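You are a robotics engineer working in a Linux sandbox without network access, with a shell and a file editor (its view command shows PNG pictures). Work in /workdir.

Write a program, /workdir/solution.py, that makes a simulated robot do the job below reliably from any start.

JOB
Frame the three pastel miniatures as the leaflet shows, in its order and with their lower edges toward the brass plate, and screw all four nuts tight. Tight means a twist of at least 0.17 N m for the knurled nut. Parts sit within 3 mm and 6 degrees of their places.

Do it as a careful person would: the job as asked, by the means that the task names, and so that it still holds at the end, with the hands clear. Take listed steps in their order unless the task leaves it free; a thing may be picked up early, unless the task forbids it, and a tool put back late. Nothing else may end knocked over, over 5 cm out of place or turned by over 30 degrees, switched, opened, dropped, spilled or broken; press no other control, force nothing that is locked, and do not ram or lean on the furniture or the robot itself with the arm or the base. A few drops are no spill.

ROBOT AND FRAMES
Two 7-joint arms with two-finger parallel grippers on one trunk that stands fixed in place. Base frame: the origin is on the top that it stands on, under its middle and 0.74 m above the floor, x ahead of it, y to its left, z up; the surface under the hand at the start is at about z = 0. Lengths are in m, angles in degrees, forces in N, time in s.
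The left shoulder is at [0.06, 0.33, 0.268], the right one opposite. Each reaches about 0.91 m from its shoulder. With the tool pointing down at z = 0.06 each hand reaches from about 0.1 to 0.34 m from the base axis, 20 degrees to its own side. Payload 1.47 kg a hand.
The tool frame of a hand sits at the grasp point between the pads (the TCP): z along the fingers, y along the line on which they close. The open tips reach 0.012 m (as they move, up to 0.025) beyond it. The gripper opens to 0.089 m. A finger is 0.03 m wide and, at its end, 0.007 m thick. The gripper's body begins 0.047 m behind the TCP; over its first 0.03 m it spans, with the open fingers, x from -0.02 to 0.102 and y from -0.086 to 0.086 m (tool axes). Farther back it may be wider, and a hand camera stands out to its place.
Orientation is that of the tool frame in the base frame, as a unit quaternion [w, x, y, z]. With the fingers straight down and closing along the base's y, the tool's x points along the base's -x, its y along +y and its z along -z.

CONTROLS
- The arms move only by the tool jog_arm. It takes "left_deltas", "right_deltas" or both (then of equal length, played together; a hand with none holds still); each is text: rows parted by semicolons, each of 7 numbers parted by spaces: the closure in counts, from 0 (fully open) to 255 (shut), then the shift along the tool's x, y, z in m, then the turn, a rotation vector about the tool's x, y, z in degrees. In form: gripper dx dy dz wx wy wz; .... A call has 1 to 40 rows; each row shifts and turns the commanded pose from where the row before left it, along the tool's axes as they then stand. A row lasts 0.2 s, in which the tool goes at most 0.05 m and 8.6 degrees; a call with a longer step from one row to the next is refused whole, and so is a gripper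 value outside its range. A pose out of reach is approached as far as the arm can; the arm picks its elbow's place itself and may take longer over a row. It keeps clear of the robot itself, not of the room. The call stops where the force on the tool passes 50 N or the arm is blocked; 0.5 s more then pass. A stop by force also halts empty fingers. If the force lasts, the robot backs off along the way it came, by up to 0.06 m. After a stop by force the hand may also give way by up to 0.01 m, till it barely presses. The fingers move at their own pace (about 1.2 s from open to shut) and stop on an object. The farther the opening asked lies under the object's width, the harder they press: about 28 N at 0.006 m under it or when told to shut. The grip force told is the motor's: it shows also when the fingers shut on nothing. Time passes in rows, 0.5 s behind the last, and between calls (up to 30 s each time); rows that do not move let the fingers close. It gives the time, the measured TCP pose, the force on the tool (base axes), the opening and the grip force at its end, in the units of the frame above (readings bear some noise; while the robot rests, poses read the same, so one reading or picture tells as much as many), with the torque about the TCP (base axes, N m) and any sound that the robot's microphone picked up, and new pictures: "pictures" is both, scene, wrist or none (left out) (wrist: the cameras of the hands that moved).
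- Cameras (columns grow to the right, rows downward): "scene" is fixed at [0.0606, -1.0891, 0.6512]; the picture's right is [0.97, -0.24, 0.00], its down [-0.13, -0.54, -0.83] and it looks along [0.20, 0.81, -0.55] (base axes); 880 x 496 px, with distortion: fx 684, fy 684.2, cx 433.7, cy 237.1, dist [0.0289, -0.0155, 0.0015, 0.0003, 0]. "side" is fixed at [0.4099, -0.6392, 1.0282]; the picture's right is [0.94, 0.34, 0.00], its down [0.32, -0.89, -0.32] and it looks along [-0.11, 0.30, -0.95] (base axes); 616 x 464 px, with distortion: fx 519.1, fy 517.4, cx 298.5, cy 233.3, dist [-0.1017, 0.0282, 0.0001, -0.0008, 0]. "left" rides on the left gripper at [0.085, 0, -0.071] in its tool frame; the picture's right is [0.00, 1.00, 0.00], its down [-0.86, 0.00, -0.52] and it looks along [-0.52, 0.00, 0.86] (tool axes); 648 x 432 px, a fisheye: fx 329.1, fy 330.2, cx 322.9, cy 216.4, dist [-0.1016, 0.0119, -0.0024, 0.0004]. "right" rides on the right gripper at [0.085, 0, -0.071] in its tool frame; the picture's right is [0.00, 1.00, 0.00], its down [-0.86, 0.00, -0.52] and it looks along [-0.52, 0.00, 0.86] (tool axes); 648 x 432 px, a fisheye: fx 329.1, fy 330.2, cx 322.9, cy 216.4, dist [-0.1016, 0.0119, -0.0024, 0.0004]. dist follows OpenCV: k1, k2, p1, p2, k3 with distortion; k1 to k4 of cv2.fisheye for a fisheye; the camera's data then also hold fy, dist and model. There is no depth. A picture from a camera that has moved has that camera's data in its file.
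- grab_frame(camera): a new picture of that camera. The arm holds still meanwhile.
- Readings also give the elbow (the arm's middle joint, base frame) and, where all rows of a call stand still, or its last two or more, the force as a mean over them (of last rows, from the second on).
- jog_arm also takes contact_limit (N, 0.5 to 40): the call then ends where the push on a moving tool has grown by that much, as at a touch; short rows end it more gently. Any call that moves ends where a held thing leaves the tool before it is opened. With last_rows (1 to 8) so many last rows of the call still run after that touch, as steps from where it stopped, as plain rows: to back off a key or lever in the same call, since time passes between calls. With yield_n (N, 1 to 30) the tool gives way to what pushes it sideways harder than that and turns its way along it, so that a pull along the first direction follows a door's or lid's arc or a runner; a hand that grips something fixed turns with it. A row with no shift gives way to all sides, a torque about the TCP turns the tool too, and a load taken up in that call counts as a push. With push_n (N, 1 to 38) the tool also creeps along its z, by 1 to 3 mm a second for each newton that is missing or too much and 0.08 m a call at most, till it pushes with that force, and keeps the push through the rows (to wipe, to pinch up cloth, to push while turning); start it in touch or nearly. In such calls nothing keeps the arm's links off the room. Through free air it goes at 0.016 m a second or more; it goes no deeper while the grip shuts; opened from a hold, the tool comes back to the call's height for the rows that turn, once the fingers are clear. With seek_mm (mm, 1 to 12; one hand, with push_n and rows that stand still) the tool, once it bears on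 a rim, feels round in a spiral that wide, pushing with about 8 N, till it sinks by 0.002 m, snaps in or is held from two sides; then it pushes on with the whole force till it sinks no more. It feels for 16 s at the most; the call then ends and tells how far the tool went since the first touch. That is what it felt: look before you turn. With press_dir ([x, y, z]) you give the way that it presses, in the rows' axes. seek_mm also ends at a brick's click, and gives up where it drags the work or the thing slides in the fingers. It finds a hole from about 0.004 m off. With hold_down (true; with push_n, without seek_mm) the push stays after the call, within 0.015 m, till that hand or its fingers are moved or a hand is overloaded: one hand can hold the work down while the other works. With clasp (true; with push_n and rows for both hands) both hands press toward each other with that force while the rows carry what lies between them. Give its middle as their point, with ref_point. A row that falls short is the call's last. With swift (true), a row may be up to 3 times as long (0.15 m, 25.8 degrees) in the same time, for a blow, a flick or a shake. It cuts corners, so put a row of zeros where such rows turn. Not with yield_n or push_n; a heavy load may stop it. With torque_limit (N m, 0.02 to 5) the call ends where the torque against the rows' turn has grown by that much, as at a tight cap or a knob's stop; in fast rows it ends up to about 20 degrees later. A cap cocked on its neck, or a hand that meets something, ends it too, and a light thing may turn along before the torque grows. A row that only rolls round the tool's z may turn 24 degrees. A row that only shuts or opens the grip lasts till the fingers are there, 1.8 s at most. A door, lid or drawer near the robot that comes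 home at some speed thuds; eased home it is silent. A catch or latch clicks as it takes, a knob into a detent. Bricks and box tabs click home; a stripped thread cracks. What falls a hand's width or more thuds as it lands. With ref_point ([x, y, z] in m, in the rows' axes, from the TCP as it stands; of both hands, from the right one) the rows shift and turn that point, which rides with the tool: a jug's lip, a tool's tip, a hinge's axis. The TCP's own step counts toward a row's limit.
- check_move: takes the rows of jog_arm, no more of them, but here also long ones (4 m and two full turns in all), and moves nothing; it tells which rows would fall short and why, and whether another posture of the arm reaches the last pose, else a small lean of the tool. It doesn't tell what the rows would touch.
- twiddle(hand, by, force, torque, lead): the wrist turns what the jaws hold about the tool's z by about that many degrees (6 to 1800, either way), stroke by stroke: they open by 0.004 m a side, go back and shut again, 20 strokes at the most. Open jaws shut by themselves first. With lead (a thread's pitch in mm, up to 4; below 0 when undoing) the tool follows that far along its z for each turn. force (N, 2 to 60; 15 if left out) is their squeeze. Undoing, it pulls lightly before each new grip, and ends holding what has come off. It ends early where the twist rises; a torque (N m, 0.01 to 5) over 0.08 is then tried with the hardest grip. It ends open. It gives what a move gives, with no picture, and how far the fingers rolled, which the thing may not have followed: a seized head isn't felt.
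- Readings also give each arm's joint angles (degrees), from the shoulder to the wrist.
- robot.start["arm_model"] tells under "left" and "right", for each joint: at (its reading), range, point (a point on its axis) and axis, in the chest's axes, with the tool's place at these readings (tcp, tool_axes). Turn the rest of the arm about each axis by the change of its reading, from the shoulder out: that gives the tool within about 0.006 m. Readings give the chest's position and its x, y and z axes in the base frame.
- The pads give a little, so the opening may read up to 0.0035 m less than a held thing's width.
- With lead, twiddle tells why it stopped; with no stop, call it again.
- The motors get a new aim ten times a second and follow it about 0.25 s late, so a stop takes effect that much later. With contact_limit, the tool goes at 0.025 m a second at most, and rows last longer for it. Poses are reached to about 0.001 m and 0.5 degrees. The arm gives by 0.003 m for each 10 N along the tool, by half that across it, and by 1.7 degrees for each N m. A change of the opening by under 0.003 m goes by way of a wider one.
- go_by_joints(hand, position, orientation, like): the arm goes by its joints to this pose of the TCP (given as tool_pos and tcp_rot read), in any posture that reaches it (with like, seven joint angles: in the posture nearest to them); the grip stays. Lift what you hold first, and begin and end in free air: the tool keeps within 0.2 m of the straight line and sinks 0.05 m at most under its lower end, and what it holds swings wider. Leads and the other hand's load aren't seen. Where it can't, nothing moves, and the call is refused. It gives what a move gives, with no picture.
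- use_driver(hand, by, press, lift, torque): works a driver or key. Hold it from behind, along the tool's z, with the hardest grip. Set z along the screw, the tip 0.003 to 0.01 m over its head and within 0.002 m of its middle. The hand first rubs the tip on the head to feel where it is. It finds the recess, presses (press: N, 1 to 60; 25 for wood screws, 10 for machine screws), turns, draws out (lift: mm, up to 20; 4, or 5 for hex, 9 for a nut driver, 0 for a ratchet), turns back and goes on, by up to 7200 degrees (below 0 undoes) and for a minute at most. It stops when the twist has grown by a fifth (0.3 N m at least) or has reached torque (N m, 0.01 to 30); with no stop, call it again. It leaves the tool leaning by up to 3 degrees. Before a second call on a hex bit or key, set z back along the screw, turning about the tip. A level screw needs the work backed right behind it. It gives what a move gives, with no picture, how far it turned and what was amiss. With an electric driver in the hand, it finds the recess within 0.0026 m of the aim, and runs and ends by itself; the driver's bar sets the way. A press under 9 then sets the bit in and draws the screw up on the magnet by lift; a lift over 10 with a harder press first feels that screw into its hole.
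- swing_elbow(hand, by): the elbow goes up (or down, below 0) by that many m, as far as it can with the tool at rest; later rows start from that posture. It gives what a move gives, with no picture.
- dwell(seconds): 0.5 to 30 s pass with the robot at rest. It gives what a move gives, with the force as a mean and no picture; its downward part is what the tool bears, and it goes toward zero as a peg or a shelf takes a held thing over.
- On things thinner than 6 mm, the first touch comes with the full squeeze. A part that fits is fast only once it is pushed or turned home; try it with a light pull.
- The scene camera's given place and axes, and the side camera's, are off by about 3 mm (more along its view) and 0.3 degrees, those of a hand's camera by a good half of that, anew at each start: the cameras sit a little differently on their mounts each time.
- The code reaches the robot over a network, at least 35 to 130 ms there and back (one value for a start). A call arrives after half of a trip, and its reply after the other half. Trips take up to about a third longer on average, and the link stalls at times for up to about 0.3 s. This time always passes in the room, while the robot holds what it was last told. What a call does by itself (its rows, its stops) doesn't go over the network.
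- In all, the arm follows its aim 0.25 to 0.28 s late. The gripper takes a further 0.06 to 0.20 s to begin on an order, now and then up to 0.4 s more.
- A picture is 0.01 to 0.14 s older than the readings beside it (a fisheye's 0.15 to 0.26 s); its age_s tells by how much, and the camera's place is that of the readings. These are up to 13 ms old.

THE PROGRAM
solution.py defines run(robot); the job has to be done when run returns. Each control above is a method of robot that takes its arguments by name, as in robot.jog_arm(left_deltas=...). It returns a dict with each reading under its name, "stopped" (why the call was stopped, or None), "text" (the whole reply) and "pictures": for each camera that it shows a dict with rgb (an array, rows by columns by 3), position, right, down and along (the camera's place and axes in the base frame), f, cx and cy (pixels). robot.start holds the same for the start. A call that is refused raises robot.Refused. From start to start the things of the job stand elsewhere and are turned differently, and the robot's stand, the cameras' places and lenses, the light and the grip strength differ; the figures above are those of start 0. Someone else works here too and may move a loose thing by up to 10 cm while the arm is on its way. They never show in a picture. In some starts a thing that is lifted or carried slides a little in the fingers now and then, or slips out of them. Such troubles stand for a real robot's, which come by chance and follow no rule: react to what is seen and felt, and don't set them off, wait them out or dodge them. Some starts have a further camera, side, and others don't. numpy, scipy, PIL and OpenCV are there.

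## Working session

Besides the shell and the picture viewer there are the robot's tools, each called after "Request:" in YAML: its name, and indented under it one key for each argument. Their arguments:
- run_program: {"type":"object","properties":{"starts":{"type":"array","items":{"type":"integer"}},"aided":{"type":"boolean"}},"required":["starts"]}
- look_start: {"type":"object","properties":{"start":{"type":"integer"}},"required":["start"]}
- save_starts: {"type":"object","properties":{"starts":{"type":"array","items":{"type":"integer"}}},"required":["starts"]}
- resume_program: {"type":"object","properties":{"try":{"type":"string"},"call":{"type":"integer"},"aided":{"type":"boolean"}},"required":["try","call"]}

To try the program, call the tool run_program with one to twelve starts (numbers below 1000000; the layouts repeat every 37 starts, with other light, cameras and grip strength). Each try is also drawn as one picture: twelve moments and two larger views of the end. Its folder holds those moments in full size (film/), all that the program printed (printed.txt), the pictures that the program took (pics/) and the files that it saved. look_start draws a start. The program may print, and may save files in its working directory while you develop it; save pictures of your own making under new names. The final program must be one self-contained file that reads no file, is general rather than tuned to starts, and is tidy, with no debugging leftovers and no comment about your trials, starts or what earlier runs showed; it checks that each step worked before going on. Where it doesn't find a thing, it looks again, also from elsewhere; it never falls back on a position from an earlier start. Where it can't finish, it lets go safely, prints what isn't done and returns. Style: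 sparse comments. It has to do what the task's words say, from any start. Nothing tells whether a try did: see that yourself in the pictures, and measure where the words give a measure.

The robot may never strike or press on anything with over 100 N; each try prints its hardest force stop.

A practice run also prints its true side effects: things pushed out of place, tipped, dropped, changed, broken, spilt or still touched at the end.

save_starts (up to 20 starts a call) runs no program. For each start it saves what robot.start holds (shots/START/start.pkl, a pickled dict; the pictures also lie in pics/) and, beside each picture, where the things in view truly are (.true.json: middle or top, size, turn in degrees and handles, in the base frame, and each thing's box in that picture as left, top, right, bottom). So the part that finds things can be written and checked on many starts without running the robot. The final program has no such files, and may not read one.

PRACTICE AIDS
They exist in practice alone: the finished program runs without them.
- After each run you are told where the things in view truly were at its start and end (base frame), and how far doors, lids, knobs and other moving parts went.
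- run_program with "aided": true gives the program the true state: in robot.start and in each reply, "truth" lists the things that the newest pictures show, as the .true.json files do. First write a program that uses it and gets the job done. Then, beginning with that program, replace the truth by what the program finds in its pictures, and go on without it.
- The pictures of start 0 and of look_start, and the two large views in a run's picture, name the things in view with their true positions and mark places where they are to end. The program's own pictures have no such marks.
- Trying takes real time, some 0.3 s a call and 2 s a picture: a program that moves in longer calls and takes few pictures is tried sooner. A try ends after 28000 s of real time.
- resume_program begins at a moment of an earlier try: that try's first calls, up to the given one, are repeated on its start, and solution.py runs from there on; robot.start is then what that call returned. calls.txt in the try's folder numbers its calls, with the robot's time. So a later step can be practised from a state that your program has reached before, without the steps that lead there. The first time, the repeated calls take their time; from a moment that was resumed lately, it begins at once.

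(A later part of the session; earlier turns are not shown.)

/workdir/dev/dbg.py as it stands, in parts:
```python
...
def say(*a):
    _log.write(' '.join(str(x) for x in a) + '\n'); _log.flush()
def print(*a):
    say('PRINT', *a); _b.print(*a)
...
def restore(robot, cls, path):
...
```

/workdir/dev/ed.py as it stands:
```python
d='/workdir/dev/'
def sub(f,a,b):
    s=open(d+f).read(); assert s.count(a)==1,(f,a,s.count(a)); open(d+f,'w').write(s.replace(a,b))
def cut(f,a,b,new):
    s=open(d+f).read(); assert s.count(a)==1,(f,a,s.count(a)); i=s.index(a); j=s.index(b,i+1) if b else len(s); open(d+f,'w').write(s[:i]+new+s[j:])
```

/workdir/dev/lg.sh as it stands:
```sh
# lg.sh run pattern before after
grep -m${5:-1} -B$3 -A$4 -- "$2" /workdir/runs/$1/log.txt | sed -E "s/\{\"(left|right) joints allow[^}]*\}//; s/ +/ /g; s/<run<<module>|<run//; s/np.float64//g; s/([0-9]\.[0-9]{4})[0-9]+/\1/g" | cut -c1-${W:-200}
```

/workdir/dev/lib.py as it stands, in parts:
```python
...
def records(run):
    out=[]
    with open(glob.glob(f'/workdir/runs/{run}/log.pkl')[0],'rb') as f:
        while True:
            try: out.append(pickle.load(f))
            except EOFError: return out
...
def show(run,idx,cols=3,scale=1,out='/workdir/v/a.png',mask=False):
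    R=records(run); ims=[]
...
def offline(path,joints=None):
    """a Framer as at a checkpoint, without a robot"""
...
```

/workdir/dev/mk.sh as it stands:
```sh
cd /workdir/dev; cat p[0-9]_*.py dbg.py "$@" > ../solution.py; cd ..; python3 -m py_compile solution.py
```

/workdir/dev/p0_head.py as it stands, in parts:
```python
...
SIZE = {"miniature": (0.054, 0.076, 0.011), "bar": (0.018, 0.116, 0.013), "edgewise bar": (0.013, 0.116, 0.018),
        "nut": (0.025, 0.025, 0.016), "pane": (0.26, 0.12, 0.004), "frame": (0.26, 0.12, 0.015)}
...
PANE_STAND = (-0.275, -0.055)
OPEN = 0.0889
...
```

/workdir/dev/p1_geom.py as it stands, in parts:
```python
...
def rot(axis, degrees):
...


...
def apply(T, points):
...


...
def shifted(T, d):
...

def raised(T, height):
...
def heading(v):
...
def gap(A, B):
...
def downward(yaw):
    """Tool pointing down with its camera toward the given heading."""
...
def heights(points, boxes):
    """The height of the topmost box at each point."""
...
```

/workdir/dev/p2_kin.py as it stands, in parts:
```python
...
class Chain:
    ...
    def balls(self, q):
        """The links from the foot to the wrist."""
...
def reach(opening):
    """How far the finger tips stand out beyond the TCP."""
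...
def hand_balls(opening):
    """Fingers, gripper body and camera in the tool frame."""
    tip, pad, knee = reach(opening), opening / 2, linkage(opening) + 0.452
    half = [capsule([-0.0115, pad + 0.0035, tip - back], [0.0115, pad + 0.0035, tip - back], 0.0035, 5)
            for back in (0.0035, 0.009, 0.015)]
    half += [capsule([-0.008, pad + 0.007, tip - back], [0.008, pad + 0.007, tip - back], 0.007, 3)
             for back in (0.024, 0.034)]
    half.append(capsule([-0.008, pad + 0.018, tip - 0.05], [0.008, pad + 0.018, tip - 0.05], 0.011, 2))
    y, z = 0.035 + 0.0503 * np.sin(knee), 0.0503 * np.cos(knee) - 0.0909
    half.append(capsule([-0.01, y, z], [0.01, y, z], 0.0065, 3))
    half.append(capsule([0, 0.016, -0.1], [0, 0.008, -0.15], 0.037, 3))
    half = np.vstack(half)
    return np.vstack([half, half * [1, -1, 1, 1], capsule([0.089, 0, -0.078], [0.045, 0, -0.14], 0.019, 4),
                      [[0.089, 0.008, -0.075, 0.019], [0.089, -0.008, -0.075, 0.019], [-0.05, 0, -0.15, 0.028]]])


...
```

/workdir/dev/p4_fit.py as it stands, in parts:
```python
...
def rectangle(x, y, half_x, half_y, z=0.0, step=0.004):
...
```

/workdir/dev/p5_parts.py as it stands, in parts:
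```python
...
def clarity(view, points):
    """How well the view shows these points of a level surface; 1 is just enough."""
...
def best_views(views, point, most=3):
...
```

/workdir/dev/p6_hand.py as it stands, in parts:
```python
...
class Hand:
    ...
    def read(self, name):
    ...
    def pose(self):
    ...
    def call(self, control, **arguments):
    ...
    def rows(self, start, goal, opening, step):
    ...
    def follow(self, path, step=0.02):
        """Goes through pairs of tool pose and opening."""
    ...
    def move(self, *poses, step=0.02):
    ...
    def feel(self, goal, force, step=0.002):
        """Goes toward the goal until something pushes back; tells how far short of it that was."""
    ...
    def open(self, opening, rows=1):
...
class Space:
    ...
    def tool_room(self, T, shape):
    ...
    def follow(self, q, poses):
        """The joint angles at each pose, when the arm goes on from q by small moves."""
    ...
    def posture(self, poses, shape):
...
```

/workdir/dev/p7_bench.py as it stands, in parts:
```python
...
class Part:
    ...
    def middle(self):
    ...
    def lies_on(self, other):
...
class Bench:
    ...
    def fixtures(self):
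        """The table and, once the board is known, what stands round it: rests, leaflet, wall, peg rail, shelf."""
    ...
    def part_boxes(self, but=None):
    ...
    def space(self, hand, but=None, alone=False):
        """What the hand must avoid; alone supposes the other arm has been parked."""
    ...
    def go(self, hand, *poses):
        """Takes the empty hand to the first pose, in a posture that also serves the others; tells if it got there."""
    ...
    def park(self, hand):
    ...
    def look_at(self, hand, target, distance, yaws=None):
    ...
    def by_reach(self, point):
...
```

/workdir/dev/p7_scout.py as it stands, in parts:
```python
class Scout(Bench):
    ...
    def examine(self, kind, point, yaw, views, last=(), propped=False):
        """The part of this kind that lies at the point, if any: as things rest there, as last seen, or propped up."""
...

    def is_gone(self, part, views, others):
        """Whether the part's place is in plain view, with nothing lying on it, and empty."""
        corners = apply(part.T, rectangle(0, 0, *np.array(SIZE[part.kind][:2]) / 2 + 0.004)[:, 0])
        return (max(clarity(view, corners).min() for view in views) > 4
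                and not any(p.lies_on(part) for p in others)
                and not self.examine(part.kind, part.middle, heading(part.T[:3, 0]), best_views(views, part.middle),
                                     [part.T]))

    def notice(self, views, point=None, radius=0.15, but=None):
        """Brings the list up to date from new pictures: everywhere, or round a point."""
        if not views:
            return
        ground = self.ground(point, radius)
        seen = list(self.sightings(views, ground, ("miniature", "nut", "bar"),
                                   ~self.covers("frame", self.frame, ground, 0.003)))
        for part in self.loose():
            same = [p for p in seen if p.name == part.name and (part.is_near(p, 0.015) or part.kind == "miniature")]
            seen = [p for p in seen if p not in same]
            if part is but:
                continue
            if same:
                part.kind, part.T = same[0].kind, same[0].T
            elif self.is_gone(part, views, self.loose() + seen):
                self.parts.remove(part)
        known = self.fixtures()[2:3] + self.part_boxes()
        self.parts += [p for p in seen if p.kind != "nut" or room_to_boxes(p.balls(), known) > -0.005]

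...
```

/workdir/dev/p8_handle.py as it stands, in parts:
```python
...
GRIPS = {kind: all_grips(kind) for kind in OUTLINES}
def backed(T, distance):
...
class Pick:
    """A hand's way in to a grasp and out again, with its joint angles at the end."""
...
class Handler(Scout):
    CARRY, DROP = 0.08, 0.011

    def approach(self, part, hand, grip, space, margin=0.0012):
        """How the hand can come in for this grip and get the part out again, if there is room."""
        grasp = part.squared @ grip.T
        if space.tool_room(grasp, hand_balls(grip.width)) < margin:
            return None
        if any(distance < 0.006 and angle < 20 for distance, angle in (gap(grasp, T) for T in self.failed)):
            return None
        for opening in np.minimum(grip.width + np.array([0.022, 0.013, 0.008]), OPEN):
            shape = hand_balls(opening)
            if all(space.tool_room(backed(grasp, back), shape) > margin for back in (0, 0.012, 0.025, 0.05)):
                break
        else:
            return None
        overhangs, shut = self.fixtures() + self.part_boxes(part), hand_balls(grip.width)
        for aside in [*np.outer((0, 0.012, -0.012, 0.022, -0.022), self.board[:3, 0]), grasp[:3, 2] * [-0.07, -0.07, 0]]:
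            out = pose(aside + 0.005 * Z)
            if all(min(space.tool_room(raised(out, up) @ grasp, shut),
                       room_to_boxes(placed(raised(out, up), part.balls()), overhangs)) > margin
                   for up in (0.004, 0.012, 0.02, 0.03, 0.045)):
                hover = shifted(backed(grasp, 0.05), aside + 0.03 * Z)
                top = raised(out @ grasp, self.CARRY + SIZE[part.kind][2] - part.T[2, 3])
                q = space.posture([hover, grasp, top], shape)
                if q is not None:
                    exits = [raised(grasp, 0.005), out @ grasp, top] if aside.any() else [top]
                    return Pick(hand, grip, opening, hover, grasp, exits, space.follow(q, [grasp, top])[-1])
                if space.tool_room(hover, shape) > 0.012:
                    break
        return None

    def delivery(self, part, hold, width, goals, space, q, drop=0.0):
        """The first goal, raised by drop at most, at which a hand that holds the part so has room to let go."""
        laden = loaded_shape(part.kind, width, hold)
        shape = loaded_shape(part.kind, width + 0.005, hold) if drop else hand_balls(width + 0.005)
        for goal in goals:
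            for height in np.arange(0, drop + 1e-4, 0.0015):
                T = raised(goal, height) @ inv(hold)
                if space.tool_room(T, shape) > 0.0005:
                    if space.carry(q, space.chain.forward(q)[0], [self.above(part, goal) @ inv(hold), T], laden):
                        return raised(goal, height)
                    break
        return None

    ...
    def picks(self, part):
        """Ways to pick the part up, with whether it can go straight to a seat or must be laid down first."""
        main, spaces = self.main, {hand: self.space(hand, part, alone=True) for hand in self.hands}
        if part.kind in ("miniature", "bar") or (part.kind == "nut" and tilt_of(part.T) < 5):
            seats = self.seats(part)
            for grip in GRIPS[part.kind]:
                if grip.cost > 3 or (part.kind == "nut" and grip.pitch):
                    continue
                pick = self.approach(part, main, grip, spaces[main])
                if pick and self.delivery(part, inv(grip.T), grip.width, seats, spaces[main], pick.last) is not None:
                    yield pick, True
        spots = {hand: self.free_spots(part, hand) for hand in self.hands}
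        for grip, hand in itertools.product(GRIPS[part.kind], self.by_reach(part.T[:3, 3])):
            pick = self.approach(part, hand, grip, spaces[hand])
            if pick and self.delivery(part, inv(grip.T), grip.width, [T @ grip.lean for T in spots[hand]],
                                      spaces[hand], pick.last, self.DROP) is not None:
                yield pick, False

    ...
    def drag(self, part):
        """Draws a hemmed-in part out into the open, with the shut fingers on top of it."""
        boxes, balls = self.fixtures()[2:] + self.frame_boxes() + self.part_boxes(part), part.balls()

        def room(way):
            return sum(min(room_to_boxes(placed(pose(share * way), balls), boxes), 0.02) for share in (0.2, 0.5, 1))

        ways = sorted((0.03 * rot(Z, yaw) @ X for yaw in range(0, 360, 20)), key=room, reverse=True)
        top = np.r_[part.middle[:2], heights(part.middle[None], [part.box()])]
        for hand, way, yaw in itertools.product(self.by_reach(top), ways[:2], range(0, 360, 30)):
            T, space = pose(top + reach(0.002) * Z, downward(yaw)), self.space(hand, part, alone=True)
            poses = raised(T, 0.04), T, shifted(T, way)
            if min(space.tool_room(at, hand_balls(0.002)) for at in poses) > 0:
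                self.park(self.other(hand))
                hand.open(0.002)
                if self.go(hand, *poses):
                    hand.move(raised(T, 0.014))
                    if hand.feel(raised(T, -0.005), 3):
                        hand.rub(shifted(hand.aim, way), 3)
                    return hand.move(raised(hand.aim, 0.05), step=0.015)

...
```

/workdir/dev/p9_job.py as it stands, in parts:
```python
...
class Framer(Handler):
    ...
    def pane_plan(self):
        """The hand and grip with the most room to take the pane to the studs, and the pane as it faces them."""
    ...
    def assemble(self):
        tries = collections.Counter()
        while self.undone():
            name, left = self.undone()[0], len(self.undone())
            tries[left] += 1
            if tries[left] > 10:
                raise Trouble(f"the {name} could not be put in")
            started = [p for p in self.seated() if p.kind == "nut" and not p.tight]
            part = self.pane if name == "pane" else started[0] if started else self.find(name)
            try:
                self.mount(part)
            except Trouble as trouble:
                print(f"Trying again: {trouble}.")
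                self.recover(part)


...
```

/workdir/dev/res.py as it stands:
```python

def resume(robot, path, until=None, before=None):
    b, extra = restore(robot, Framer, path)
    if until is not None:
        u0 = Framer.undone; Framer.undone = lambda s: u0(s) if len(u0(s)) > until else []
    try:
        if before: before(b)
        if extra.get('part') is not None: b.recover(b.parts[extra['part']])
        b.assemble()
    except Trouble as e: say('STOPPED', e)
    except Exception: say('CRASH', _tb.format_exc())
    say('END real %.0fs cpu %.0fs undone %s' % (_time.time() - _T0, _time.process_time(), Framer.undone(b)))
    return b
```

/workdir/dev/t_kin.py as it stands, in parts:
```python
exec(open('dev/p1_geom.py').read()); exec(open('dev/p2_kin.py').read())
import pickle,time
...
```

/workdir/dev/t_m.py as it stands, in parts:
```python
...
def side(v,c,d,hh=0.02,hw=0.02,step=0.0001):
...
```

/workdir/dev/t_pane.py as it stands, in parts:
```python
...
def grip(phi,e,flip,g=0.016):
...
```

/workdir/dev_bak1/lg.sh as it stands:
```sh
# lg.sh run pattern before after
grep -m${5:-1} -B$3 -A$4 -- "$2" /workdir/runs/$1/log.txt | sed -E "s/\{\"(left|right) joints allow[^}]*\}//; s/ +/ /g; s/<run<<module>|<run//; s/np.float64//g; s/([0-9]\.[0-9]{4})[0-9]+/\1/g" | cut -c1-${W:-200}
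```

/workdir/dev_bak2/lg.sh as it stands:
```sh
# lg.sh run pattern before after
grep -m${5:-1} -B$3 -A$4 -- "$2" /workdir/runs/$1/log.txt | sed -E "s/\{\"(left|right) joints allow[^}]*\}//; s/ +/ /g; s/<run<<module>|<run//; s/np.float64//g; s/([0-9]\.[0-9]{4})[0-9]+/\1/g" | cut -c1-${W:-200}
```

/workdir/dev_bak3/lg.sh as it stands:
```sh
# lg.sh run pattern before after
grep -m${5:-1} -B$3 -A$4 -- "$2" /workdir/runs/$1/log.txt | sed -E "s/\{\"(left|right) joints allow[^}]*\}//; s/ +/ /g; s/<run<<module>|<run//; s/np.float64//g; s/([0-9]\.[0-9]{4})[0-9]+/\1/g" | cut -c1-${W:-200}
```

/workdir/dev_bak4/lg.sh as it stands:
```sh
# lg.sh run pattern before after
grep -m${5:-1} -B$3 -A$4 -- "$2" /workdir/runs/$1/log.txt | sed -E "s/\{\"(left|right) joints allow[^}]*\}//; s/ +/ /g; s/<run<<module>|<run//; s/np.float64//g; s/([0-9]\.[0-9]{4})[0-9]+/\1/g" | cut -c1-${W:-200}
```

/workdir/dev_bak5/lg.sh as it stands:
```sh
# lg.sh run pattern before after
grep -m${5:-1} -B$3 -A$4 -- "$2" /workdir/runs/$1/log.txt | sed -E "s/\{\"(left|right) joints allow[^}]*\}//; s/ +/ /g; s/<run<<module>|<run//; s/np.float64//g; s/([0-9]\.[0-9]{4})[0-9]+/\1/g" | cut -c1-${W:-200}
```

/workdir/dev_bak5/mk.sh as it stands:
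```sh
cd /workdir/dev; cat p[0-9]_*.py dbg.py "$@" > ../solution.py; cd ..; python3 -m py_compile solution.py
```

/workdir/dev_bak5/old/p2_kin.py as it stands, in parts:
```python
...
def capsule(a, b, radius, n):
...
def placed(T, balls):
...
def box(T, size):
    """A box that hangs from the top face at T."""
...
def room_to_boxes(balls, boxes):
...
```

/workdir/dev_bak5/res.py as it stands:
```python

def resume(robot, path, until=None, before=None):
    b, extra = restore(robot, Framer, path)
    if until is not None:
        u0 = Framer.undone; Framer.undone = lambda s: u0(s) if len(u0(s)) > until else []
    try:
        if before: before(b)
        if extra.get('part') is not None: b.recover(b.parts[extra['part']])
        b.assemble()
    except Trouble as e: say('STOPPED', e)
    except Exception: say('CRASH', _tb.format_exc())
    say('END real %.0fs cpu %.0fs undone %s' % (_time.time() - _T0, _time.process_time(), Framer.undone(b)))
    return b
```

```bash
cd /workdir/dev; python3 - <<'E'
from ed import *
sub('p2_kin.py','''    half += [capsule([-0.008, pad + 0.007''','''    half.append(capsule([-0.0125, pad + 0.006, tip - 0.001], [0.0125, pad + 0.006, tip - 0.001], 0.001, 3))
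    half += [capsule([-0.008, pad + 0.007''')
cut('p8_handle.py','    def approach(','    def delivery(','''    def way_out(self, part, grasp, width, space, margin):
        """Sideways shifts after which the gripped part can be lifted, the shortest first."""
        overhangs, shut = self.fixtures() + self.part_boxes(part), hand_balls(width)
        asides = [sign * far * self.board[:3, 0] for far in (0.012, 0.022, 0.035, 0.05, 0.07) for sign in (1, -1)]
        for aside in [0 * X, *asides, grasp[:3, 2] * [-0.07, -0.07, 0]]:
            steps = [(share, 0.005) for share in (0.35, 0.7) if np.linalg.norm(aside) > 0.03]
            steps += [(1, up) for up in (0.009, 0.017, 0.025, 0.035, 0.05)]
            if all(min(space.tool_room(move @ grasp, shut), room_to_boxes(placed(move, part.balls()), overhangs))
                   > margin for move in (pose(share * aside + up * Z) for share, up in steps)):
                yield aside

    def approach(self, part, hand, grip, space, margin):
        """How the hand can come in for this grip and get the part out again, if there is room."""
        def room(opening):
            shape = hand_balls(opening)
            return min(self.ROOMY, *(space.tool_room(backed(grasp, back), shape) for back in (0, 0.012, 0.025, 0.05)))

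        grasp = part.squared @ grip.T
        if space.tool_room(grasp, hand_balls(grip.width)) < margin:
            return None
        if any(distance < 0.006 and angle < 20 for distance, angle in (gap(grasp, T) for T in self.failed)):
            return None
        opening = max(np.minimum(grip.width + np.array([0.022, 0.013, 0.008]), OPEN), key=room)
        if room(opening) < margin:
            return None
        for aside in self.way_out(part, grasp, grip.width, space, min(margin, self.TIGHT)):
            out, hover = shifted(grasp, aside + 0.005 * Z), shifted(backed(grasp, 0.05), aside + 0.03 * Z)
            top = raised(out, self.CARRY + SIZE[part.kind][2] - part.T[2, 3])
            q = space.posture([hover, grasp, top], hand_balls(opening))
            if q is not None:
                exits = [raised(grasp, 0.005), out, top] if aside.any() else [top]
                return Pick(hand, grip, opening, hover, grasp, exits, space.follow(q, [grasp, top])[-1])
            if space.tool_room(hover, hand_balls(opening)) > 0.012:
                break
        return None

''')
sub('p8_handle.py','    CARRY, DROP = 0.08, 0.011\n','    CARRY, DROP, ROOMY, TIGHT = 0.08, 0.011, 0.003, 0.0012\n')
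sub('p8_handle.py','''            for grip in GRIPS[part.kind]:
                if grip.cost > 3''','''            for margin, grip in itertools.product((self.ROOMY, self.TIGHT), GRIPS[part.kind]):
                if grip.cost > 3''')
sub('p8_handle.py','self.approach(part, main, grip, spaces[main])','self.approach(part, main, grip, spaces[main], margin)')
sub('p8_handle.py','''        for grip, hand in itertools.product(GRIPS[part.kind], self.by_reach(part.T[:3, 3])):
            pick = self.approach(part, hand, grip, spaces[hand])''','''        for margin, grip, hand in itertools.product((self.ROOMY, self.TIGHT), GRIPS[part.kind],
                                                    self.by_reach(part.T[:3, 3])):
            pick = self.approach(part, hand, grip, spaces[hand], margin)''')
sub('p8_handle.py','''        top = np.r_[part.middle[:2], heights(part.middle[None], [part.box()])]
        for hand, way, yaw in itertools.product(self.by_reach(top), ways[:2], range(0, 360, 30)):
            T, space''','''        spots = [[0, 0, 0], [0, 0.35, 0], [0, -0.35, 0], [0.3, 0, 0], [-0.3, 0, 0]] * np.array(SIZE[part.kind])
        tops = part.middle + spots @ part.T[:3, :3].T
        tops[:, 2] = heights(tops, [part.box()])
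        for top, hand, way, yaw in itertools.product(tops, self.by_reach(tops[0]), ways[:2], range(0, 360, 30)):
            T, space''')
sub('p9_job.py','tries[left] > 10','tries[left] > 24')
cut('p7_scout.py','    def is_gone(','    def notice(','''    def revisit(self, part, views):
        """The part as the views show it in its known place, in a list that is empty if they don't."""
        seen = self.examine(part.kind, part.middle, heading(part.T[:3, 0]), best_views(views, part.middle), [part.T])
        return [seen] if seen and seen.name == part.name else []

    def is_gone(self, part, views, others):
        """Whether the part's place is in plain view, with nothing lying on it, and empty."""
        corners = apply(part.T, rectangle(0, 0, *np.array(SIZE[part.kind][:2]) / 2 + 0.004)[:, 0])
        return (max(clarity(view, corners).min() for view in views) > 4
                and not any(p.lies_on(part) for p in others) and not self.revisit(part, views))

''')
sub('p7_scout.py','''                part.kind, part.T = same[0].kind, same[0].T
''','''                best = max(same + self.revisit(part, views), key=lambda p: p.support)
                part.kind, part.T = best.kind, best.T
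''')
E
cat t_plan.py; cat sv.py; (time python3 t_val.py) 2>&1 | tail -50
```

```text
exec(open('/workdir/dev/lib.py').read())
TR=pickle.load(open('/workdir/dev/truth.pkl','rb'))
class Rb:
    Refused=Exception
def truth_pose(b,t):
    n=t['name'].split()[0]; name={'spacer':'bar','knurled':'nut'}.get(n,n); kind=kind_of(name); c=np.array(t['centre']); h=SIZE[kind][2]
    if t['tilt']>80:
        R=rot(Z,t['yaw'])@rot(X,90); R=R if R[:,2]@b.board[:3,1]<0 else R@rot(X,180); return name,pose(c+R[:,2]*h/2,R)
    H=b.resting(kind,c,t['yaw'])
    return name,min(H,key=lambda T:abs(tilt_of(T)-t['tilt'])+1000*abs((T[:3,3]-T[:3,2]*h/2)[2]-c[2]))
def bench(s,cls=None):
    r=Rb(); r.start=pickle.load(open(f'/workdir/shots/{s}/start.pkl','rb')); b=(cls or Handler)(r)
    t=[t for t in TR[s] if 'back' in t['name']][0]; b.frame=pose([*t['centre'][:2],MAT_TOP],rot(Z,t['yaw'])); b.board=level(b.frame,0)
    t=[t for t in TR[s] if t['name']=='leaflet'][0]; b.leaflet=pose([*t['centre'][:2],0],rot(Z,t['yaw']))@pose([0,-0.0955,0.006])
    b.parts.append(Part('pane','pane',b.board@pose([*PANE_STAND,0.042],rot(Z,-90))))
    for t in TR[s]:
        if t['name'].split()[0] in ORDER+('spacer','knurled'):
            name,T=truth_pose(b,t); b.parts.append(Part(kind_of(name),name,T)); b.parts[-1].t=t
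    return b
if __name__=='__main__':
  for s in [int(a) for a in sys.argv[1:]] or range(37):
    b=bench(s,Framer); o=[]; t0=time.time()
    for kind in ('miniature','bar','nut'):
        if kind=='nut':
            try: h,g,T=b.pane_plan(b.parts[0]); o.append('pane:%s%d/%d/%.0f'%(h.side[0],g.skew,gap(T,b.parts[0].T)[1]+.5,1000*g.T[0,3]))
            except Trouble: o.append('pane:NONE')
        if kind=='nut': b.parts[0].T=b.frame@pose([0,0,0.017]); b.parts[0].seat=pose([0,0,0.017])
        for p in [p for p in b.parts if p.kind==kind]:
            dt=abs(tilt_of(p.T)-p.t['tilt']); dz=(p.T[:3,3]-p.T[:3,2]*SIZE[kind][2]/2)[2]-p.t['centre'][2]
            if dt>3 or abs(dz)>0.0015: o.append('[rest %s %.0f/%d %.1f]'%(p.name,tilt_of(p.T),p.t['tilt'],dz*1000))
            seats=b.seats(p); r=next(b.picks(p,seats),None)
            if r is None: o.append(p.name+':NONE')
            elif not r[1] or r[0].grip.cost>0.5 or len(r[0].exits)>1: o.append('%s:%s%s%.1f%s'%(p.name[:3],r[0].hand.side[0],'' if r[1] else 'S',r[0].grip.cost,'x' if len(r[0].exits)>1 else ''))
            p.T=seats[0]; p.seat=inv(b.frame)@p.T
    print(s,'%.1fs'%(time.time()-t0),[round(heading(b.parking(h)[0][0][:3,0])) for h in b.hands],' '.join(o),flush=True)
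exec(open('/workdir/dev/lib.py').read())
TR=pickle.load(open('/workdir/dev/truth.pkl','rb'))
SURVEYS=['014_start0','014_start1','014_start4','010_start5','009_start11','009_start27']+['024_start%d'%s for s in (3,6,10,12,15,20,23,26,33,35)]
class B(Framer):
    def __init__(s,r):
        s.board=r['board']; s.frame=r['frame']; s.leaflet=None; s.parts=[]; s.hands=[]; s.grey=None
def survey(run):
    R=records(run); R=R[:[i for i,r in enumerate(R+[{'tag':'take'}]) if 'take' in r['tag']][0]]
    b=B(R[-1]); mounts={r['side']:r['mount'] for r in R}; V=[mkview(r,mounts[r['side']]) for r in R]
    for v,r in zip(V,R): v.side=r['side']
    tr=[truth_pose(b,t) for t in TR[int(run.split('start')[1])%37] if t['name'].split()[0] in ORDER+('spacer','knurled')]
    return b,V,tr
Traceback (most recent call last):
  File "/workdir/dev/t_val.py", line 4, in <module>
    b.notice(V); F=b.loose(); o=[]
    ~~~~~~~~^^^
  File "<string>", line 1426, in notice
  File "<string>", line 1404, in sightings
  File "<string>", line 1391, in examine
  File "<string>", line 1354, in recognise
AttributeError: 'B' object has no attribute 'pane'. Did you mean: 'space'?

real	0m3.070s
user	0m2.769s
sys	0m0.559s
```

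```bash
cd /workdir/dev; sed -i "s/s.hands=\[\]; s.grey=None/s.hands=[]; s.grey=None; s.pane=Part('pane','pane',s.stand); s.parts=[s.pane]/" sv.py
python3 - <<'E'
s=open('t_plan.py').read()
s=s.replace("b.parts.append(Part('pane','pane',b.board@pose([*PANE_STAND,0.042],rot(Z,-90))))","b.pane.T=b.stand")
s=s.replace("b.pane_plan(b.parts[0])","b.pane_plan()").replace("b.picks(p,seats)","b.picks(p)")
s=s.replace("elif not r[1] or r[0].grip.cost>0.5 or len(r[0].exits)>1: o.append('%s:%s%s%.1f%s'%(p.name[:3],r[0].hand.side[0],'' if r[1] else 'S',r[0].grip.cost,'x' if len(r[0].exits)>1 else ''))","elif not r[1] or r[0].grip.cost>0.5 or len(r[0].exits)>1: o.append('%s:%s%s%.1f%s p%d'%(p.name[:3],r[0].hand.side[0],'' if r[1] else 'S',r[0].grip.cost,'x' if len(r[0].exits)>1 else '',r[0].grip.pitch))")
open('t_plan.py','w').write(s)
E
(python3 t_val.py > /tmp/val.txt 2>&1 &) ; time timeout 560 python3 t_plan.py; cat /tmp/val.txt
```

```text
0 6.4s [40, -120] sun:r2.5 p-15 pane:l20/180/-1 nut:rS1.7 p-15
1 3.6s [120, -120] pane:l-10/0/1
2 17.3s [40, -120] sun:r2.5 p15 pane:l20/180/-1 nut:rS1.7 p-15
3 3.8s [120, -120] bir:l0.5x p0 pane:l-10/0/1
4 12.2s [40, -120] sun:r1.7 p-15 bir:r1.7 p15 bar:r1.7 p15 pane:l10/180/-26 [rest nut 30/34 0.8] nut:rS1.8 p15
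5 4.3s [50, -120] bir:r1.3 p0 bar:r1.7 p15 pane:r20/180/-1
6 4.7s [120, -120] moo:l0.8 p0 pane:l-10/0/1 [rest nut 31/36 1.0] nut:lS0.8 p0
7 5.8s [90, -120] bir:r1.7 p-15 pane:l20/180/-1
8 7.3s [40, -120] bir:rS3.5 p-30 pane:l20/180/-1
9 10.8s [40, -120] moo:r0.8 p0 bar:r2.9 p-15 pane:l20/180/-1 nut:rS1.7 p15
10 7.1s [90, -120] pane:l20/180/-1 [rest nut 34/40 0.3] nut:rS3.7 p-45
11 7.9s [120, -120] bir:l1.4x p0 moo:l2.2x p0 pane:l-10/0/1 nut:lS6.3 p-75
12 7.1s [50, -120] bar:r1.7 p-15 pane:r20/180/-1 [rest nut 36/42 0.7] nut:rS3.7 p45
13 6.6s [40, -120] bir:r1.7 p0 pane:l20/180/-1 nut:lS0.5x p0
14 6.9s [90, -120] sun:r1.3 p0 [rest moonlight 13/10 -0.6] moo:rS3.5 p-30 pane:l20/180/-1
15 6.7s [40, -120] bir:r1.7 p-15 moo:r1.7 p15 pane:l20/180/-1 [rest nut 38/42 0.6] nut:lS2.7x p-30
16 7.2s [120, -120] moo:r1.7 p-15 pane:l20/180/-1 nut:lS1.7x p15
17 16.6s [90, -120] bir:r0.8 p0 pane:l20/180/-1 nut:rS2.7x p30 nut:rS1.7 p-15
18 8.8s [40, -120] moo:r0.8 p0 pane:l20/180/-1 nut:rS1.7 p15 [rest nut 37/31 1.8] nut:rS0.8 p0
19 3.4s [120, -120] pane:l-10/0/1 nut:lS1.7 p15
20 10.5s [40, -120] sun:rS3.5 p-30 moo:r0.5x p0 pane:l20/180/-1 [rest nut 42/34 2.2] nut:rS0.8 p0
21 5.3s [120, -120] sun:r1.8x p15 moo:r1.4 p0 pane:l20/180/-1
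22 11.4s [40, -120] pane:l20/180/-1 nut:lS0.5 p0
23 3.8s [50, -120] pane:r20/180/-1 [rest nut 30/34 0.9] nut:rS0.8 p0
24 3.2s [120, -120] moo:l1.3 p0 pane:l-10/0/1
25 4.7s [40, -120] sun:r1.8 p-15 bir:r0.5x p0 pane:l20/180/-1
26 15.2s [50, -120] sun:r2.2x p0 bar:r1.4 p0 pane:r28/180/-2 nut:rS1.7 p-15
27 7.5s [50, -120] pane:r20/180/-1 [rest nut 36/30 1.7] nut:rS0.8 p0 nut:rS6.3 p-75
28 14.1s [50, -120] bar:r1.4 p0 bar:r1.4 p0 pane:r20/180/-1 nut:rS1.7 p15
29 17.4s [40, -120] moo:lS2.6x p-15 pane:l20/180/-1 nut:rS1.7 p-15
30 20.3s [40, -120] bir:r1.3 p0 moo:r1.7 p15 pane:l20/180/-1 nut:rS1.7 p15 nut:lS1.7x p15
31 16.0s [50, -120] bar:r1.4 p0 pane:r20/180/11 nut:rS1.7 p15
32 4.2s [120, -120] sun:l1.4x p0 pane:l-10/0/1
33 3.5s [120, -120] moo:l0.5x p0 pane:l-35/0/2
34 21.5s [90, -120] moo:r1.3x p0 pane:l20/180/-1 nut:rS1.7 p-15
35 3.1s [30, -120] sun:r0.8 p0 pane:l28/180/-2
36 6.7s [40, -120] sun:r2.6x p15 moo:r1.7 p-15 pane:l20/180/-1 nut:lS1.7x p15
0 5.5s [] FALSE []
1 4.6s [] FALSE []
4 5.3s ['nut d1.7 a4 t30'] FALSE []
5 4.7s [] FALSE []
11 4.0s ['nut d1.1 a4 t90'] FALSE []
27 4.6s ['nut d1.1 a4 t36', 'nut d1.4 a11 t90'] FALSE []
3 4.3s [] FALSE []
6 4.5s ['nut d1.4 a7 t36'] FALSE []
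10 4.8s ['nut d0.5 a5 t36'] FALSE []
12 4.9s [] FALSE []
15 5.7s ['nut d0.3 a5 t38'] FALSE []
20 4.4s ['nut d0.5 a6 t30'] FALSE []
23 6.7s ['nut d0.7 a6 t30'] FALSE []
26 7.9s [] FALSE []
33 6.1s [] FALSE []
35 5.6s [] FALSE []
real	5m28.417s
user	5m21.448s
sys	0m0.280s
```

```bash
cd /workdir; grep CHECKPOINT runs/030_start57/log.txt; cat dev/e12.py; cat dev/e11.py; tail -5 runs/030_start57/log.txt | cut -c1-200
```

```text
CHECKPOINT 46 surveyed
CHECKPOINT 68 recover sunset
CHECKPOINT 77 moved sunset
CHECKPOINT 107 mounted sunset
CHECKPOINT 137 mounted birch
CHECKPOINT 148 recover moonlight
def run(robot): resume(robot, '026_start33/state_287.pkl', 5)
def run(robot):
  try:
    b = Framer(robot); b.find_frame()
    pane=Part('pane','pane',b.board@pose([*PANE_STAND,0.042],rot(Z,-90))); b.parts.append(pane)
    hands = b.by_reach(b.frame[:3,3])[::-1]
    for h in hands:
        V=b.calibrate(h); b.board=level(b.frame,0); pane.T=b.board@pose([*PANE_STAND,0.042],rot(Z,-90))
        if b.leaflet is None: T,su=b.measure_leaflet(V)
        for p in [apply(b.board,[x,y,0]) for x,y in ((-0.33,-0.04),(-0.25,-0.26),(0,-0.2),(0.28,-0.26),(0.3,-0.01))]:
            if b.by_reach(p)[0] is h:
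                if b.look_at(h,p,0.28) is None: say('NO VIEW',p)
    checkpoint('surveyed')
  except Exception: say(_tb.format_exc())
  perched; missing ['moonlight'] []
PRINT Stopped: no loose moonlight is to be seen. Not done: moonlight, bar, bar, pane, nut, nut, nut, nut.
    l go_ #268 505s [0.478  0.2603 0.1988] o0.0884 F [-0.3, -0.1, 0.6] [ 10  -7   0 130   0  57  20]   swing<go<<genexpr><park
    l go_ #269 508s [0.382  0.5995 0.2597] o0.0884 F [-0.3, 0.6, 0.3] [-39 -11  -1 123   0  67   0]   swing<go<<genexpr><park
END real 726s cpu 149s undone ['moonlight', 'bar', 'bar', 'pane', 'nut', 'nut', 'nut', 'nut']
```

```bash
cd /workdir; cat > dev/e13.py <<'E'
def run(robot): resume(robot, '030_start57/state_148.pkl', 7)
E
sh dev/mk.sh trace.py res.py e13.py
```

```text
(no output)
```

Request:
resume_program:
  try: "030_start57"
  call: 148
  aided: true

```text
start 57: the program ran to its end; ended at 1575 s after 860 calls; force stops 0; side effects: none; picture: runs/031_start57/film.png
truly, at the start (base frame, m): sunset miniature middle [0.214, -0.391, 0.013], turned -2.0 degrees; birch miniature middle [0.289, -0.284, 0.016], turned -50.0 degrees; moonlight miniature middle [0.275, -0.078, 0.016], turned 153.0 degrees; spacer bar middle [0.143, -0.582, 0.007], turned -167.0 degrees; spacer bar middle [0.393, -0.56, 0.017], turned 162.0 degrees; acrylic pane middle [0.373, 0.025, 0.04], turned 0.0 degrees; knurled nut middle [0.464, -0.555, 0.018], turned -54.0 degrees; knurled nut middle [0.213, -0.583, 0.012], turned 41.0 degrees; knurled nut middle [0.483, -0.506, 0.018], turned -151.0 degrees; knurled nut middle [0.236, -0.513, 0.018], turned -70.0 degrees; leaflet middle [0.643, -0.242, 0.133], turned -89.0 degrees; frame back middle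 [0.428, -0.25, 0.03], turned -90.0 degrees; framing work board middle [0.373, -0.25, 0.019], turned -90.0 degrees
truly, at the end (base frame, m): sunset miniature middle [0.432, -0.178, 0.028], turned -90.0 degrees; birch miniature middle [0.433, -0.251, 0.028], turned -90.0 degrees; moonlight miniature middle [0.336, -0.042, 0.016], turned 146.0 degrees; spacer bar middle [0.143, -0.582, 0.007], turned -167.0 degrees; spacer bar middle [0.393, -0.56, 0.017], turned 162.0 degrees; acrylic pane middle [0.373, 0.025, 0.04], turned 0.0 degrees; knurled nut middle [0.464, -0.555, 0.018], turned -54.0 degrees; knurled nut middle [0.212, -0.583, 0.012], turned 39.0 degrees; knurled nut middle [0.483, -0.506, 0.018], turned -151.0 degrees; knurled nut middle [0.236, -0.513, 0.018], turned -70.0 degrees; framing work board middle [0.373, -0.25, 0.019], turned -90.0 degrees; frame back middle [0.428, -0.25, 0.03], turned -90.0 degrees; leaflet middle [0.643, -0.242, 0.133], turned -89.0 degrees
Trying again: no hand could get at the moonlight.
Trying again: no hand could get at the moonlight.
Trying again: no hand could get at the moonlight.
Trying again: no hand could get at the moonlight.
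Trying again: no hand could get at the moonlight.
Trying again: no hand could get at the moonlight.
Trying again: no hand could get at the moonlight.
Trying again: no hand could get at the moonlight.
Trying again: no hand could get at the moonlight.
Trying again: no hand could get at the moonlight.
Trying again: no hand could get at the moonlight.
Trying again: no hand could get at the moonlight.
Trying again: no hand could get at the moonlight.
Trying again: no hand could get at the moonlight.
Trying again: no hand could get at the moonlight.
Trying again: no hand could get at the moonlight.
Trying again: no hand could get at the moonlight.
Trying again: no hand could get at the moonlight.
Trying again: no hand could get at the moonlight.
Trying again: no hand could get at the moonlight.
Trying again: no hand could get at the moonlight.
Trying again: no hand could get at the moonlight.
Trying again: no hand could get at the moonlight.
Trying again: no hand could get at the moonlight.
```

```bash
cd /workdir; W=170 sh dev/lg.sh 031_start57 'no hand could' 60 10; grep -c . runs/031_start57/log.txt; grep -E "^  > drag|rub" runs/031_start57/log.txt | head -5 | cut -c1-200; grep CHECKPOINT runs/031_start57/log.txt | head -3
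```

```text
CHECKPOINT 148 recover moonlight
 r jog #149 220s [ 0.2756 -0.0776 0.0883] o0.0759 F [0.1, 0.1, 0.1] follow<move<withdraw<empty_hands
 r jog #150 222s [ 0.2752 -0.0779 0.1325] o0.0759 F [0.4, 0.2, -0.1] follow<move<withdraw<empty_hands
 > look_round
 r go_ #151 224s [ 0.3727 -0.5499 0.195 ] o0.0759 F [0.2, 0.3, -0.4] [-37 -15 1 138 1 57 83] swing<go<<genexpr><park
 r go_ #152 226s [ 0.147 -0.7233 0.2268] o0.0759 F [0.1, -0.3, 0.2] [-77 -12 0 130 0 62 41] swing<go<<genexpr><park
 r go_ #153 228s [-0.1485 -0.6943 0.2596] o0.0759 F [-0.6, -0.7, -0.1] [-117 -10 -2 123 0 68 0] swing<go<<genexpr><park
 l go_ #154 231s [0.5255 0.2362 0.2055] o0.0884 F [-0.2, 1.0, -0.3] [ 1 2 10 118 0 60 52] swing<go<look_from<<genexpr>
 l go_ #155 234s [ 0.2946 -0.1352 0.1393] o0.0884 F [-0.3, -1.0, 0.2] [ 62 15 1 113 0 52 104] swing<go<look_from<<genexpr>
 view 0 l look<look_from<<genexpr><look_round<recover
 l go_ #158 237s [ 0.1703 -0.0567 0.1393] o0.0884 F [0.1, 1.2, -1.2] [ 67 -6 7 139 1 47 114] swing<go<look_from<<genexpr>
 view 1 l look<look_from<<genexpr><look_round<recover
 l go_ #161 241s [ 0.1766 -0.0847 0.1387] o0.0884 F [0.1, -1.0, -0.1] [ 68 0 7 133 0 47 24] swing<go<look_from<<genexpr>
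 view 2 l look<look_from<<genexpr><look_round<recover
 loose nut[ 464 -555 18] nut[ 483 -506 18] nut[ 211 -583 13]t90 nut[ 236 -513 18] bar[ 393 -560 17] bar[ 145 -590 7] moo[336 -40 16]
MOUNT moonlight
 > look_round
 l go_ #164 248s [0.4725 0.2036 0.199 ] o0.0884 F [-0.5, -0.5, 0.3] [ 17 -5 0 128 0 58 12] swing<go<<genexpr><park
 l go_ #165 250s [0.3818 0.5996 0.2603] o0.0884 F [-0.1, 0.7, -0.5] [-38 -11 -1 123 0 67 0] swing<go<<genexpr><park
 r go_ #166 252s [ 0.152 -0.7638 0.2341] o0.0759 F [-0.9, -0.3, -0.1] [-76 -5 -2 122 0 63 -33] swing<go<look_from<<genexpr>
 r go_ #167 254s [ 0.4355 -0.6028 0.2049] o0.0759 F [-0.1, 0.0, 0.7] [-51 0 15 120 0 59 -66] swing<go<look_from<<genexpr>
 r go_ #168 256s [ 0.5416 -0.2808 0.1731] o0.0759 F [-0.1, 0.5, 0.0] [ 4 6 2 119 0 54 -99] swing<go<look_from<<genexpr>
 r go_ #169 259s [0.3974 0.0391 0.1399] o0.0759 F [0.3, 0.1, 0.5] [ 46 12 2 118 0 51 -132] swing<go<look_from<<genexpr>
 view 3 r look<look_from<<genexpr><look_round<look_again
 r go_ #172 262s [ 0.363 -0.1036 0.1401] o0.0759 F [1.2, -1.2, 0.3] [ 39 -10 -2 144 0 47 -143] swing<go<look_from<<genexpr>
 view 4 r look<look_from<<genexpr><look_round<look_again
 r go_ #175 270s [0.4204 0.0253 0.1402] o0.0759 F [0.2, -0.6, 0.4] [ 42 13 2 116 -1 51 135] swing<go<look_from<<genexpr>
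 view 5 r look<look_from<<genexpr><look_round<look_again
 loose nut[ 464 -555 18] nut[ 483 -506 18] nut[ 211 -583 13]t90 nut[ 236 -513 18] bar[ 393 -560 17] bar[ 145 -590 7] moo[336 -40 16]
 > look_round
 r go_ #178 281s [0.397 0.04 0.1401] o0.0759 F [-0.5, 0.1, -0.3] [ 43 12 5 118 -1 50 -131] swing<go<look_from<<genexpr>
 view 6 r look<look_from<<genexpr><look_round<look_again
 r go_ #181 284s [ 0.3631 -0.1023 0.1408] o0.0759 F [1.3, -0.1, 0.4] [ 36 -10 0 143 0 47 -143] swing<go<look_from<<genexpr>
 view 7 r look<look_from<<genexpr><look_round<look_again
 r go_ #184 292s [0.421 0.0247 0.1402] o0.0759 F [0.1, -0.7, 0.2] [ 44 13 1 116 0 51 134] swing<go<look_from<<genexpr>
 view 8 r look<look_from<<genexpr><look_round<look_again
 loose nut[ 464 -555 18] nut[ 483 -506 18] nut[ 211 -583 13]t90 nut[ 236 -513 18] bar[ 393 -560 17] bar[ 145 -590 7] moo[336 -40 16]
 > drag
 r jog #187 296s [0.421 0.0248 0.1401] o0.0017 F [0.7, -0.2, -0.9] follow<open<drag
 r go_ #188 299s [ 0.3212 -0.062 0.0854] o0.0017 F [0.6, 0.6, -0.1] [ 40 -4 6 148 0 36 46] swing<go<drag
 r jog #189 300s [ 0.3207 -0.0619 0.0597] o0.0017 F [0.7, 0.6, -0.6] follow<move<drag
 r jog #190 302s [ 0.321 -0.0619 0.0457] o0.0017 F [-0.1, 0.5, -0.6] TOUCH feel<drag<reach_for
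 r jog #191 305s [ 0.3158 -0.0912 0.0446] o0.0017 F [0.1, 0.5, -0.3] rub<drag<reach_for
 r jog #192 306s [ 0.3146 -0.0919 0.0946] o0.0017 F [-0.1, 0.4, 1.0] follow<move<drag
TROUBLE in take no hand could get at the moonlight
PRINT Trying again: no hand could get at the moonlight.
CHECKPOINT 192 recover moonlight
 r jog #193 307s [ 0.3159 -0.0919 0.1185] o0.0017 F [0.2, -0.6, 0.2] follow<move<withdraw<empty_hands
 r jog #194 309s [ 0.3161 -0.0915 0.1633] o0.0017 F [-0.8, -0.5, 0.5] follow<move<withdraw<empty_hands
 > look_round
 r go_ #195 311s [0.2383 0.0003 0.1409] o0.0017 F [0.5, -0.1, 0.2] [ 60 -11 2 144 1 47 32] swing<go<look_from<<genexpr>
 view 9 r look<look_from<<genexpr><look_round<recover
 r go_ #198 314s [ 0.2373 -0.0282 0.14 ] o0.0017 F [0.7, -1.1, 1.0] [ 56 -16 4 149 2 47 119] swing<go<look_from<<genexpr>
 view 10 r look<look_from<<genexpr><look_round<recover
 r go_ #201 317s [0.3792 0.0135 0.1404] o0.0017 F [0.8, 0.0, 1.0] [ 49 6 -2 125 0 49 107] swing<go<look_from<<genexpr>
910
  > drag
    r jog #191 305s [ 0.3158 -0.0912  0.0446] o0.0017 F [0.1, 0.5, -0.3]    rub<drag<reach_for
  > drag
    r jog #226 358s [ 0.3167 -0.092   0.0442] o0.0017 F [-0.6, -0.5, 0.3]    rub<drag<reach_for
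  > drag
CHECKPOINT 148 recover moonlight
CHECKPOINT 192 recover moonlight
CHECKPOINT 227 recover moonlight
```

```bash
cd /workdir/dev; python3 -c "
from lib import *
R=records('031_start57'); n=len(R); print(n); show('031_start57',[0,1,2,n-3,n-2,n-1],3,0.8)"
```

```text
219
```

View /workdir/v/a.png

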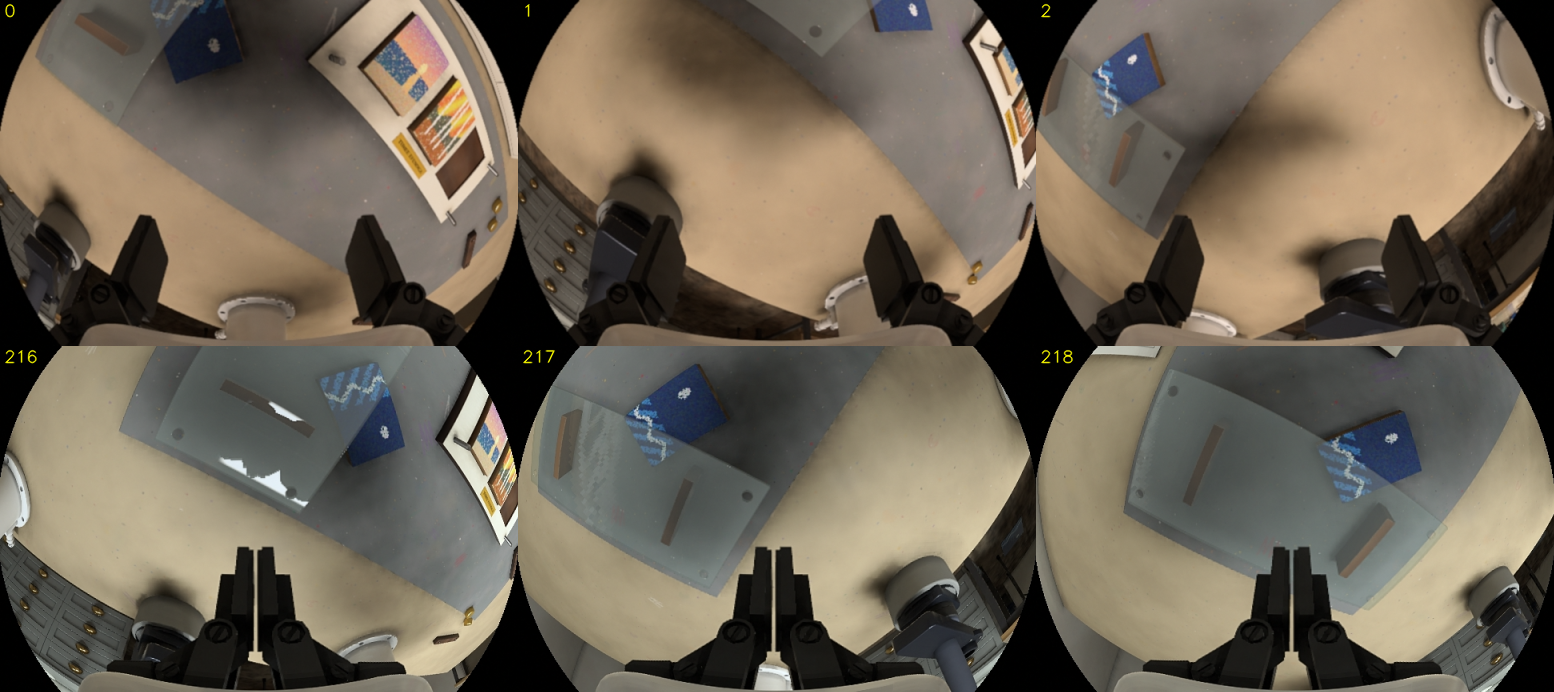

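```bash
cd /workdir/dev; cat > t_u.py <<'E'
from lib import *
b=offline('031_start57/state_192.pkl'); p=[p for p in b.parts if p.name=='moonlight'][0]
print(p.T[:3,3],heading(p.T[:3,0]),b.pane.T[:3,3],heading(b.pane.T[:3,0]))
for hand in b.hands:
    sp=b.space(hand,p,alone=True); rows=[]
    for g in GRIPS['miniature']:
        G=p.T@g.T; r0=sp.tool_room(G,hand_balls(g.width)); r1=min(sp.tool_room(backed(G,k),hand_balls(g.width+0.008)) for k in (0,0.012,0.025,0.05))
        rows.append((min(r0,r1),r0,g))
    rows.sort(key=lambda r:-r[0])
    for r,r0,g in rows[:6]:
        G=p.T@g.T; print(hand.side,'%.4f %.4f'%(r,r0),g.pitch,g.width,'%.1f'%g.cost,G[:3,3],G[:3,2],[a.round(3) for a in b.way_out(p,G,g.width,sp,0.0012)][:2])
E
python3 t_u.py
```

```text
[ 0.336 -0.04   0.021] 145.9262078950761 [0.373 0.025 0.042] -179.86221038986636
left -0.0022 -0.0005 -30 0.054 4.6 [ 0.317 -0.068  0.036] [ 0.28   0.414 -0.866] [array([-0.  , -0.05, -0.  ]), array([-0.  , -0.07, -0.  ])]
left -0.0022 -0.0005 30 0.054 4.6 [ 0.317 -0.068  0.036] [ 0.28   0.414 -0.866] [array([-0.  , -0.05, -0.  ]), array([-0.  , -0.07, -0.  ])]
left -0.0024 -0.0024 -30 0.054 4.3 [ 0.317 -0.068  0.033] [ 0.28   0.414 -0.866] [array([-0.  , -0.05, -0.  ]), array([-0.  , -0.07, -0.  ])]
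left -0.0024 -0.0024 30 0.054 4.3 [ 0.317 -0.068  0.033] [ 0.28   0.414 -0.866] [array([-0.  , -0.05, -0.  ]), array([-0.  , -0.07, -0.  ])]
left -0.0027 -0.0027 45 0.054 5.6 [ 0.315 -0.072  0.032] [ 0.396  0.586 -0.707] [array([-0.  , -0.05, -0.  ]), array([-0.  , -0.07, -0.  ])]
left -0.0043 -0.0030 -45 0.054 5.5 [ 0.319 -0.066  0.037] [ 0.396  0.586 -0.707] [array([-0.  , -0.05, -0.  ]), array([-0.  , -0.07, -0.  ])]
right -0.0022 -0.0005 -30 0.054 4.6 [ 0.317 -0.068  0.036] [ 0.28   0.414 -0.866] [array([-0.  , -0.05, -0.  ]), array([-0.  , -0.07, -0.  ])]
right -0.0022 -0.0005 30 0.054 4.6 [ 0.317 -0.068  0.036] [ 0.28   0.414 -0.866] [array([-0.  , -0.05, -0.  ]), array([-0.  , -0.07, -0.  ])]
right -0.0024 -0.0024 -30 0.054 4.3 [ 0.317 -0.068  0.033] [ 0.28   0.414 -0.866] [array([-0.  , -0.05, -0.  ]), array([-0.  , -0.07, -0.  ])]
right -0.0024 -0.0024 30 0.054 4.3 [ 0.317 -0.068  0.033] [ 0.28   0.414 -0.866] [array([-0.  , -0.05, -0.  ]), array([-0.  , -0.07, -0.  ])]
right -0.0027 -0.0027 45 0.054 5.6 [ 0.315 -0.072  0.032] [ 0.396  0.586 -0.707] [array([-0.  , -0.05, -0.  ]), array([-0.  , -0.07, -0.  ])]
right -0.0043 -0.0030 -45 0.054 5.5 [ 0.319 -0.066  0.037] [ 0.396  0.586 -0.707] [array([-0.  , -0.05, -0.  ]), array([-0.  , -0.07, -0.  ])]
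```

```bash
cd /workdir; cat > dev/e14.py <<'E'
def run(robot):
    b,_=restore(robot,Framer,'030_start57/state_46.pkl'); h=b.right
    try:
        b.park(b.left)
        def where():
            b.look_at(h,np.array([0.29,-0.29,0.02]),0.2); t=[t for t in _TRUTH['now'] if 'birch' in t['name']][0]; say('BIRCH',t['centre'],t['yaw']); return np.array(t['centre'])+0.0055*Z,t['yaw']
        for k,(opening,pitch,roll,force,step) in enumerate([(0.002,0,0,10,0.003),(0.002,25,0,6,0.003),(0.002,0,25,6,0.003),(0.025,0,0,6,0.003),(0.045,0,9,6,0.003),(0.002,0,0,3,0.001)]):
            c,yaw=where(); R=downward(yaw+90)@rot(Y,pitch)@rot(X,roll)
            low=min(([x,y,reach(opening)] for x in (-0.015,0.015) for y in (-opening/2-0.007,opening/2+0.007)),key=lambda p:(R@p)[2])
            low=np.array(low)*[bool(pitch),bool(roll),1]
            if opening>0.04:
                low=np.array([0,-np.sign(low[1])*opening/2,reach(opening)]); c=c+R[:,1]*[1,1,0]*np.sign(low[1])*(-0.012)
            T=pose(c-R@low,R); way=rot(Z,yaw)@Y*0.02*(-1)**k
            h.open(opening); assert b.go(h,raised(T,0.04),T)
            h.move(raised(T,0.012)); s=h.feel(raised(T,-0.005),3); say('TRY',opening,pitch,roll,force,'short',s,'way',way)
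            h.call("jog_arm", push_n=force, press_dir=(-h.aim[2, :3]).tolist(), right_deltas="; ".join(h.rows(h.aim,h.aim,h.asked,0.003)*4+h.rows(h.aim, shifted(h.aim,way), h.asked, step))); h.aim=h.pose
            h.move(raised(h.aim,0.05))
        where()
    except Exception: say(_tb.format_exc())
E
sh dev/mk.sh trace.py res.py e14.py
```

```text
(no output)
```

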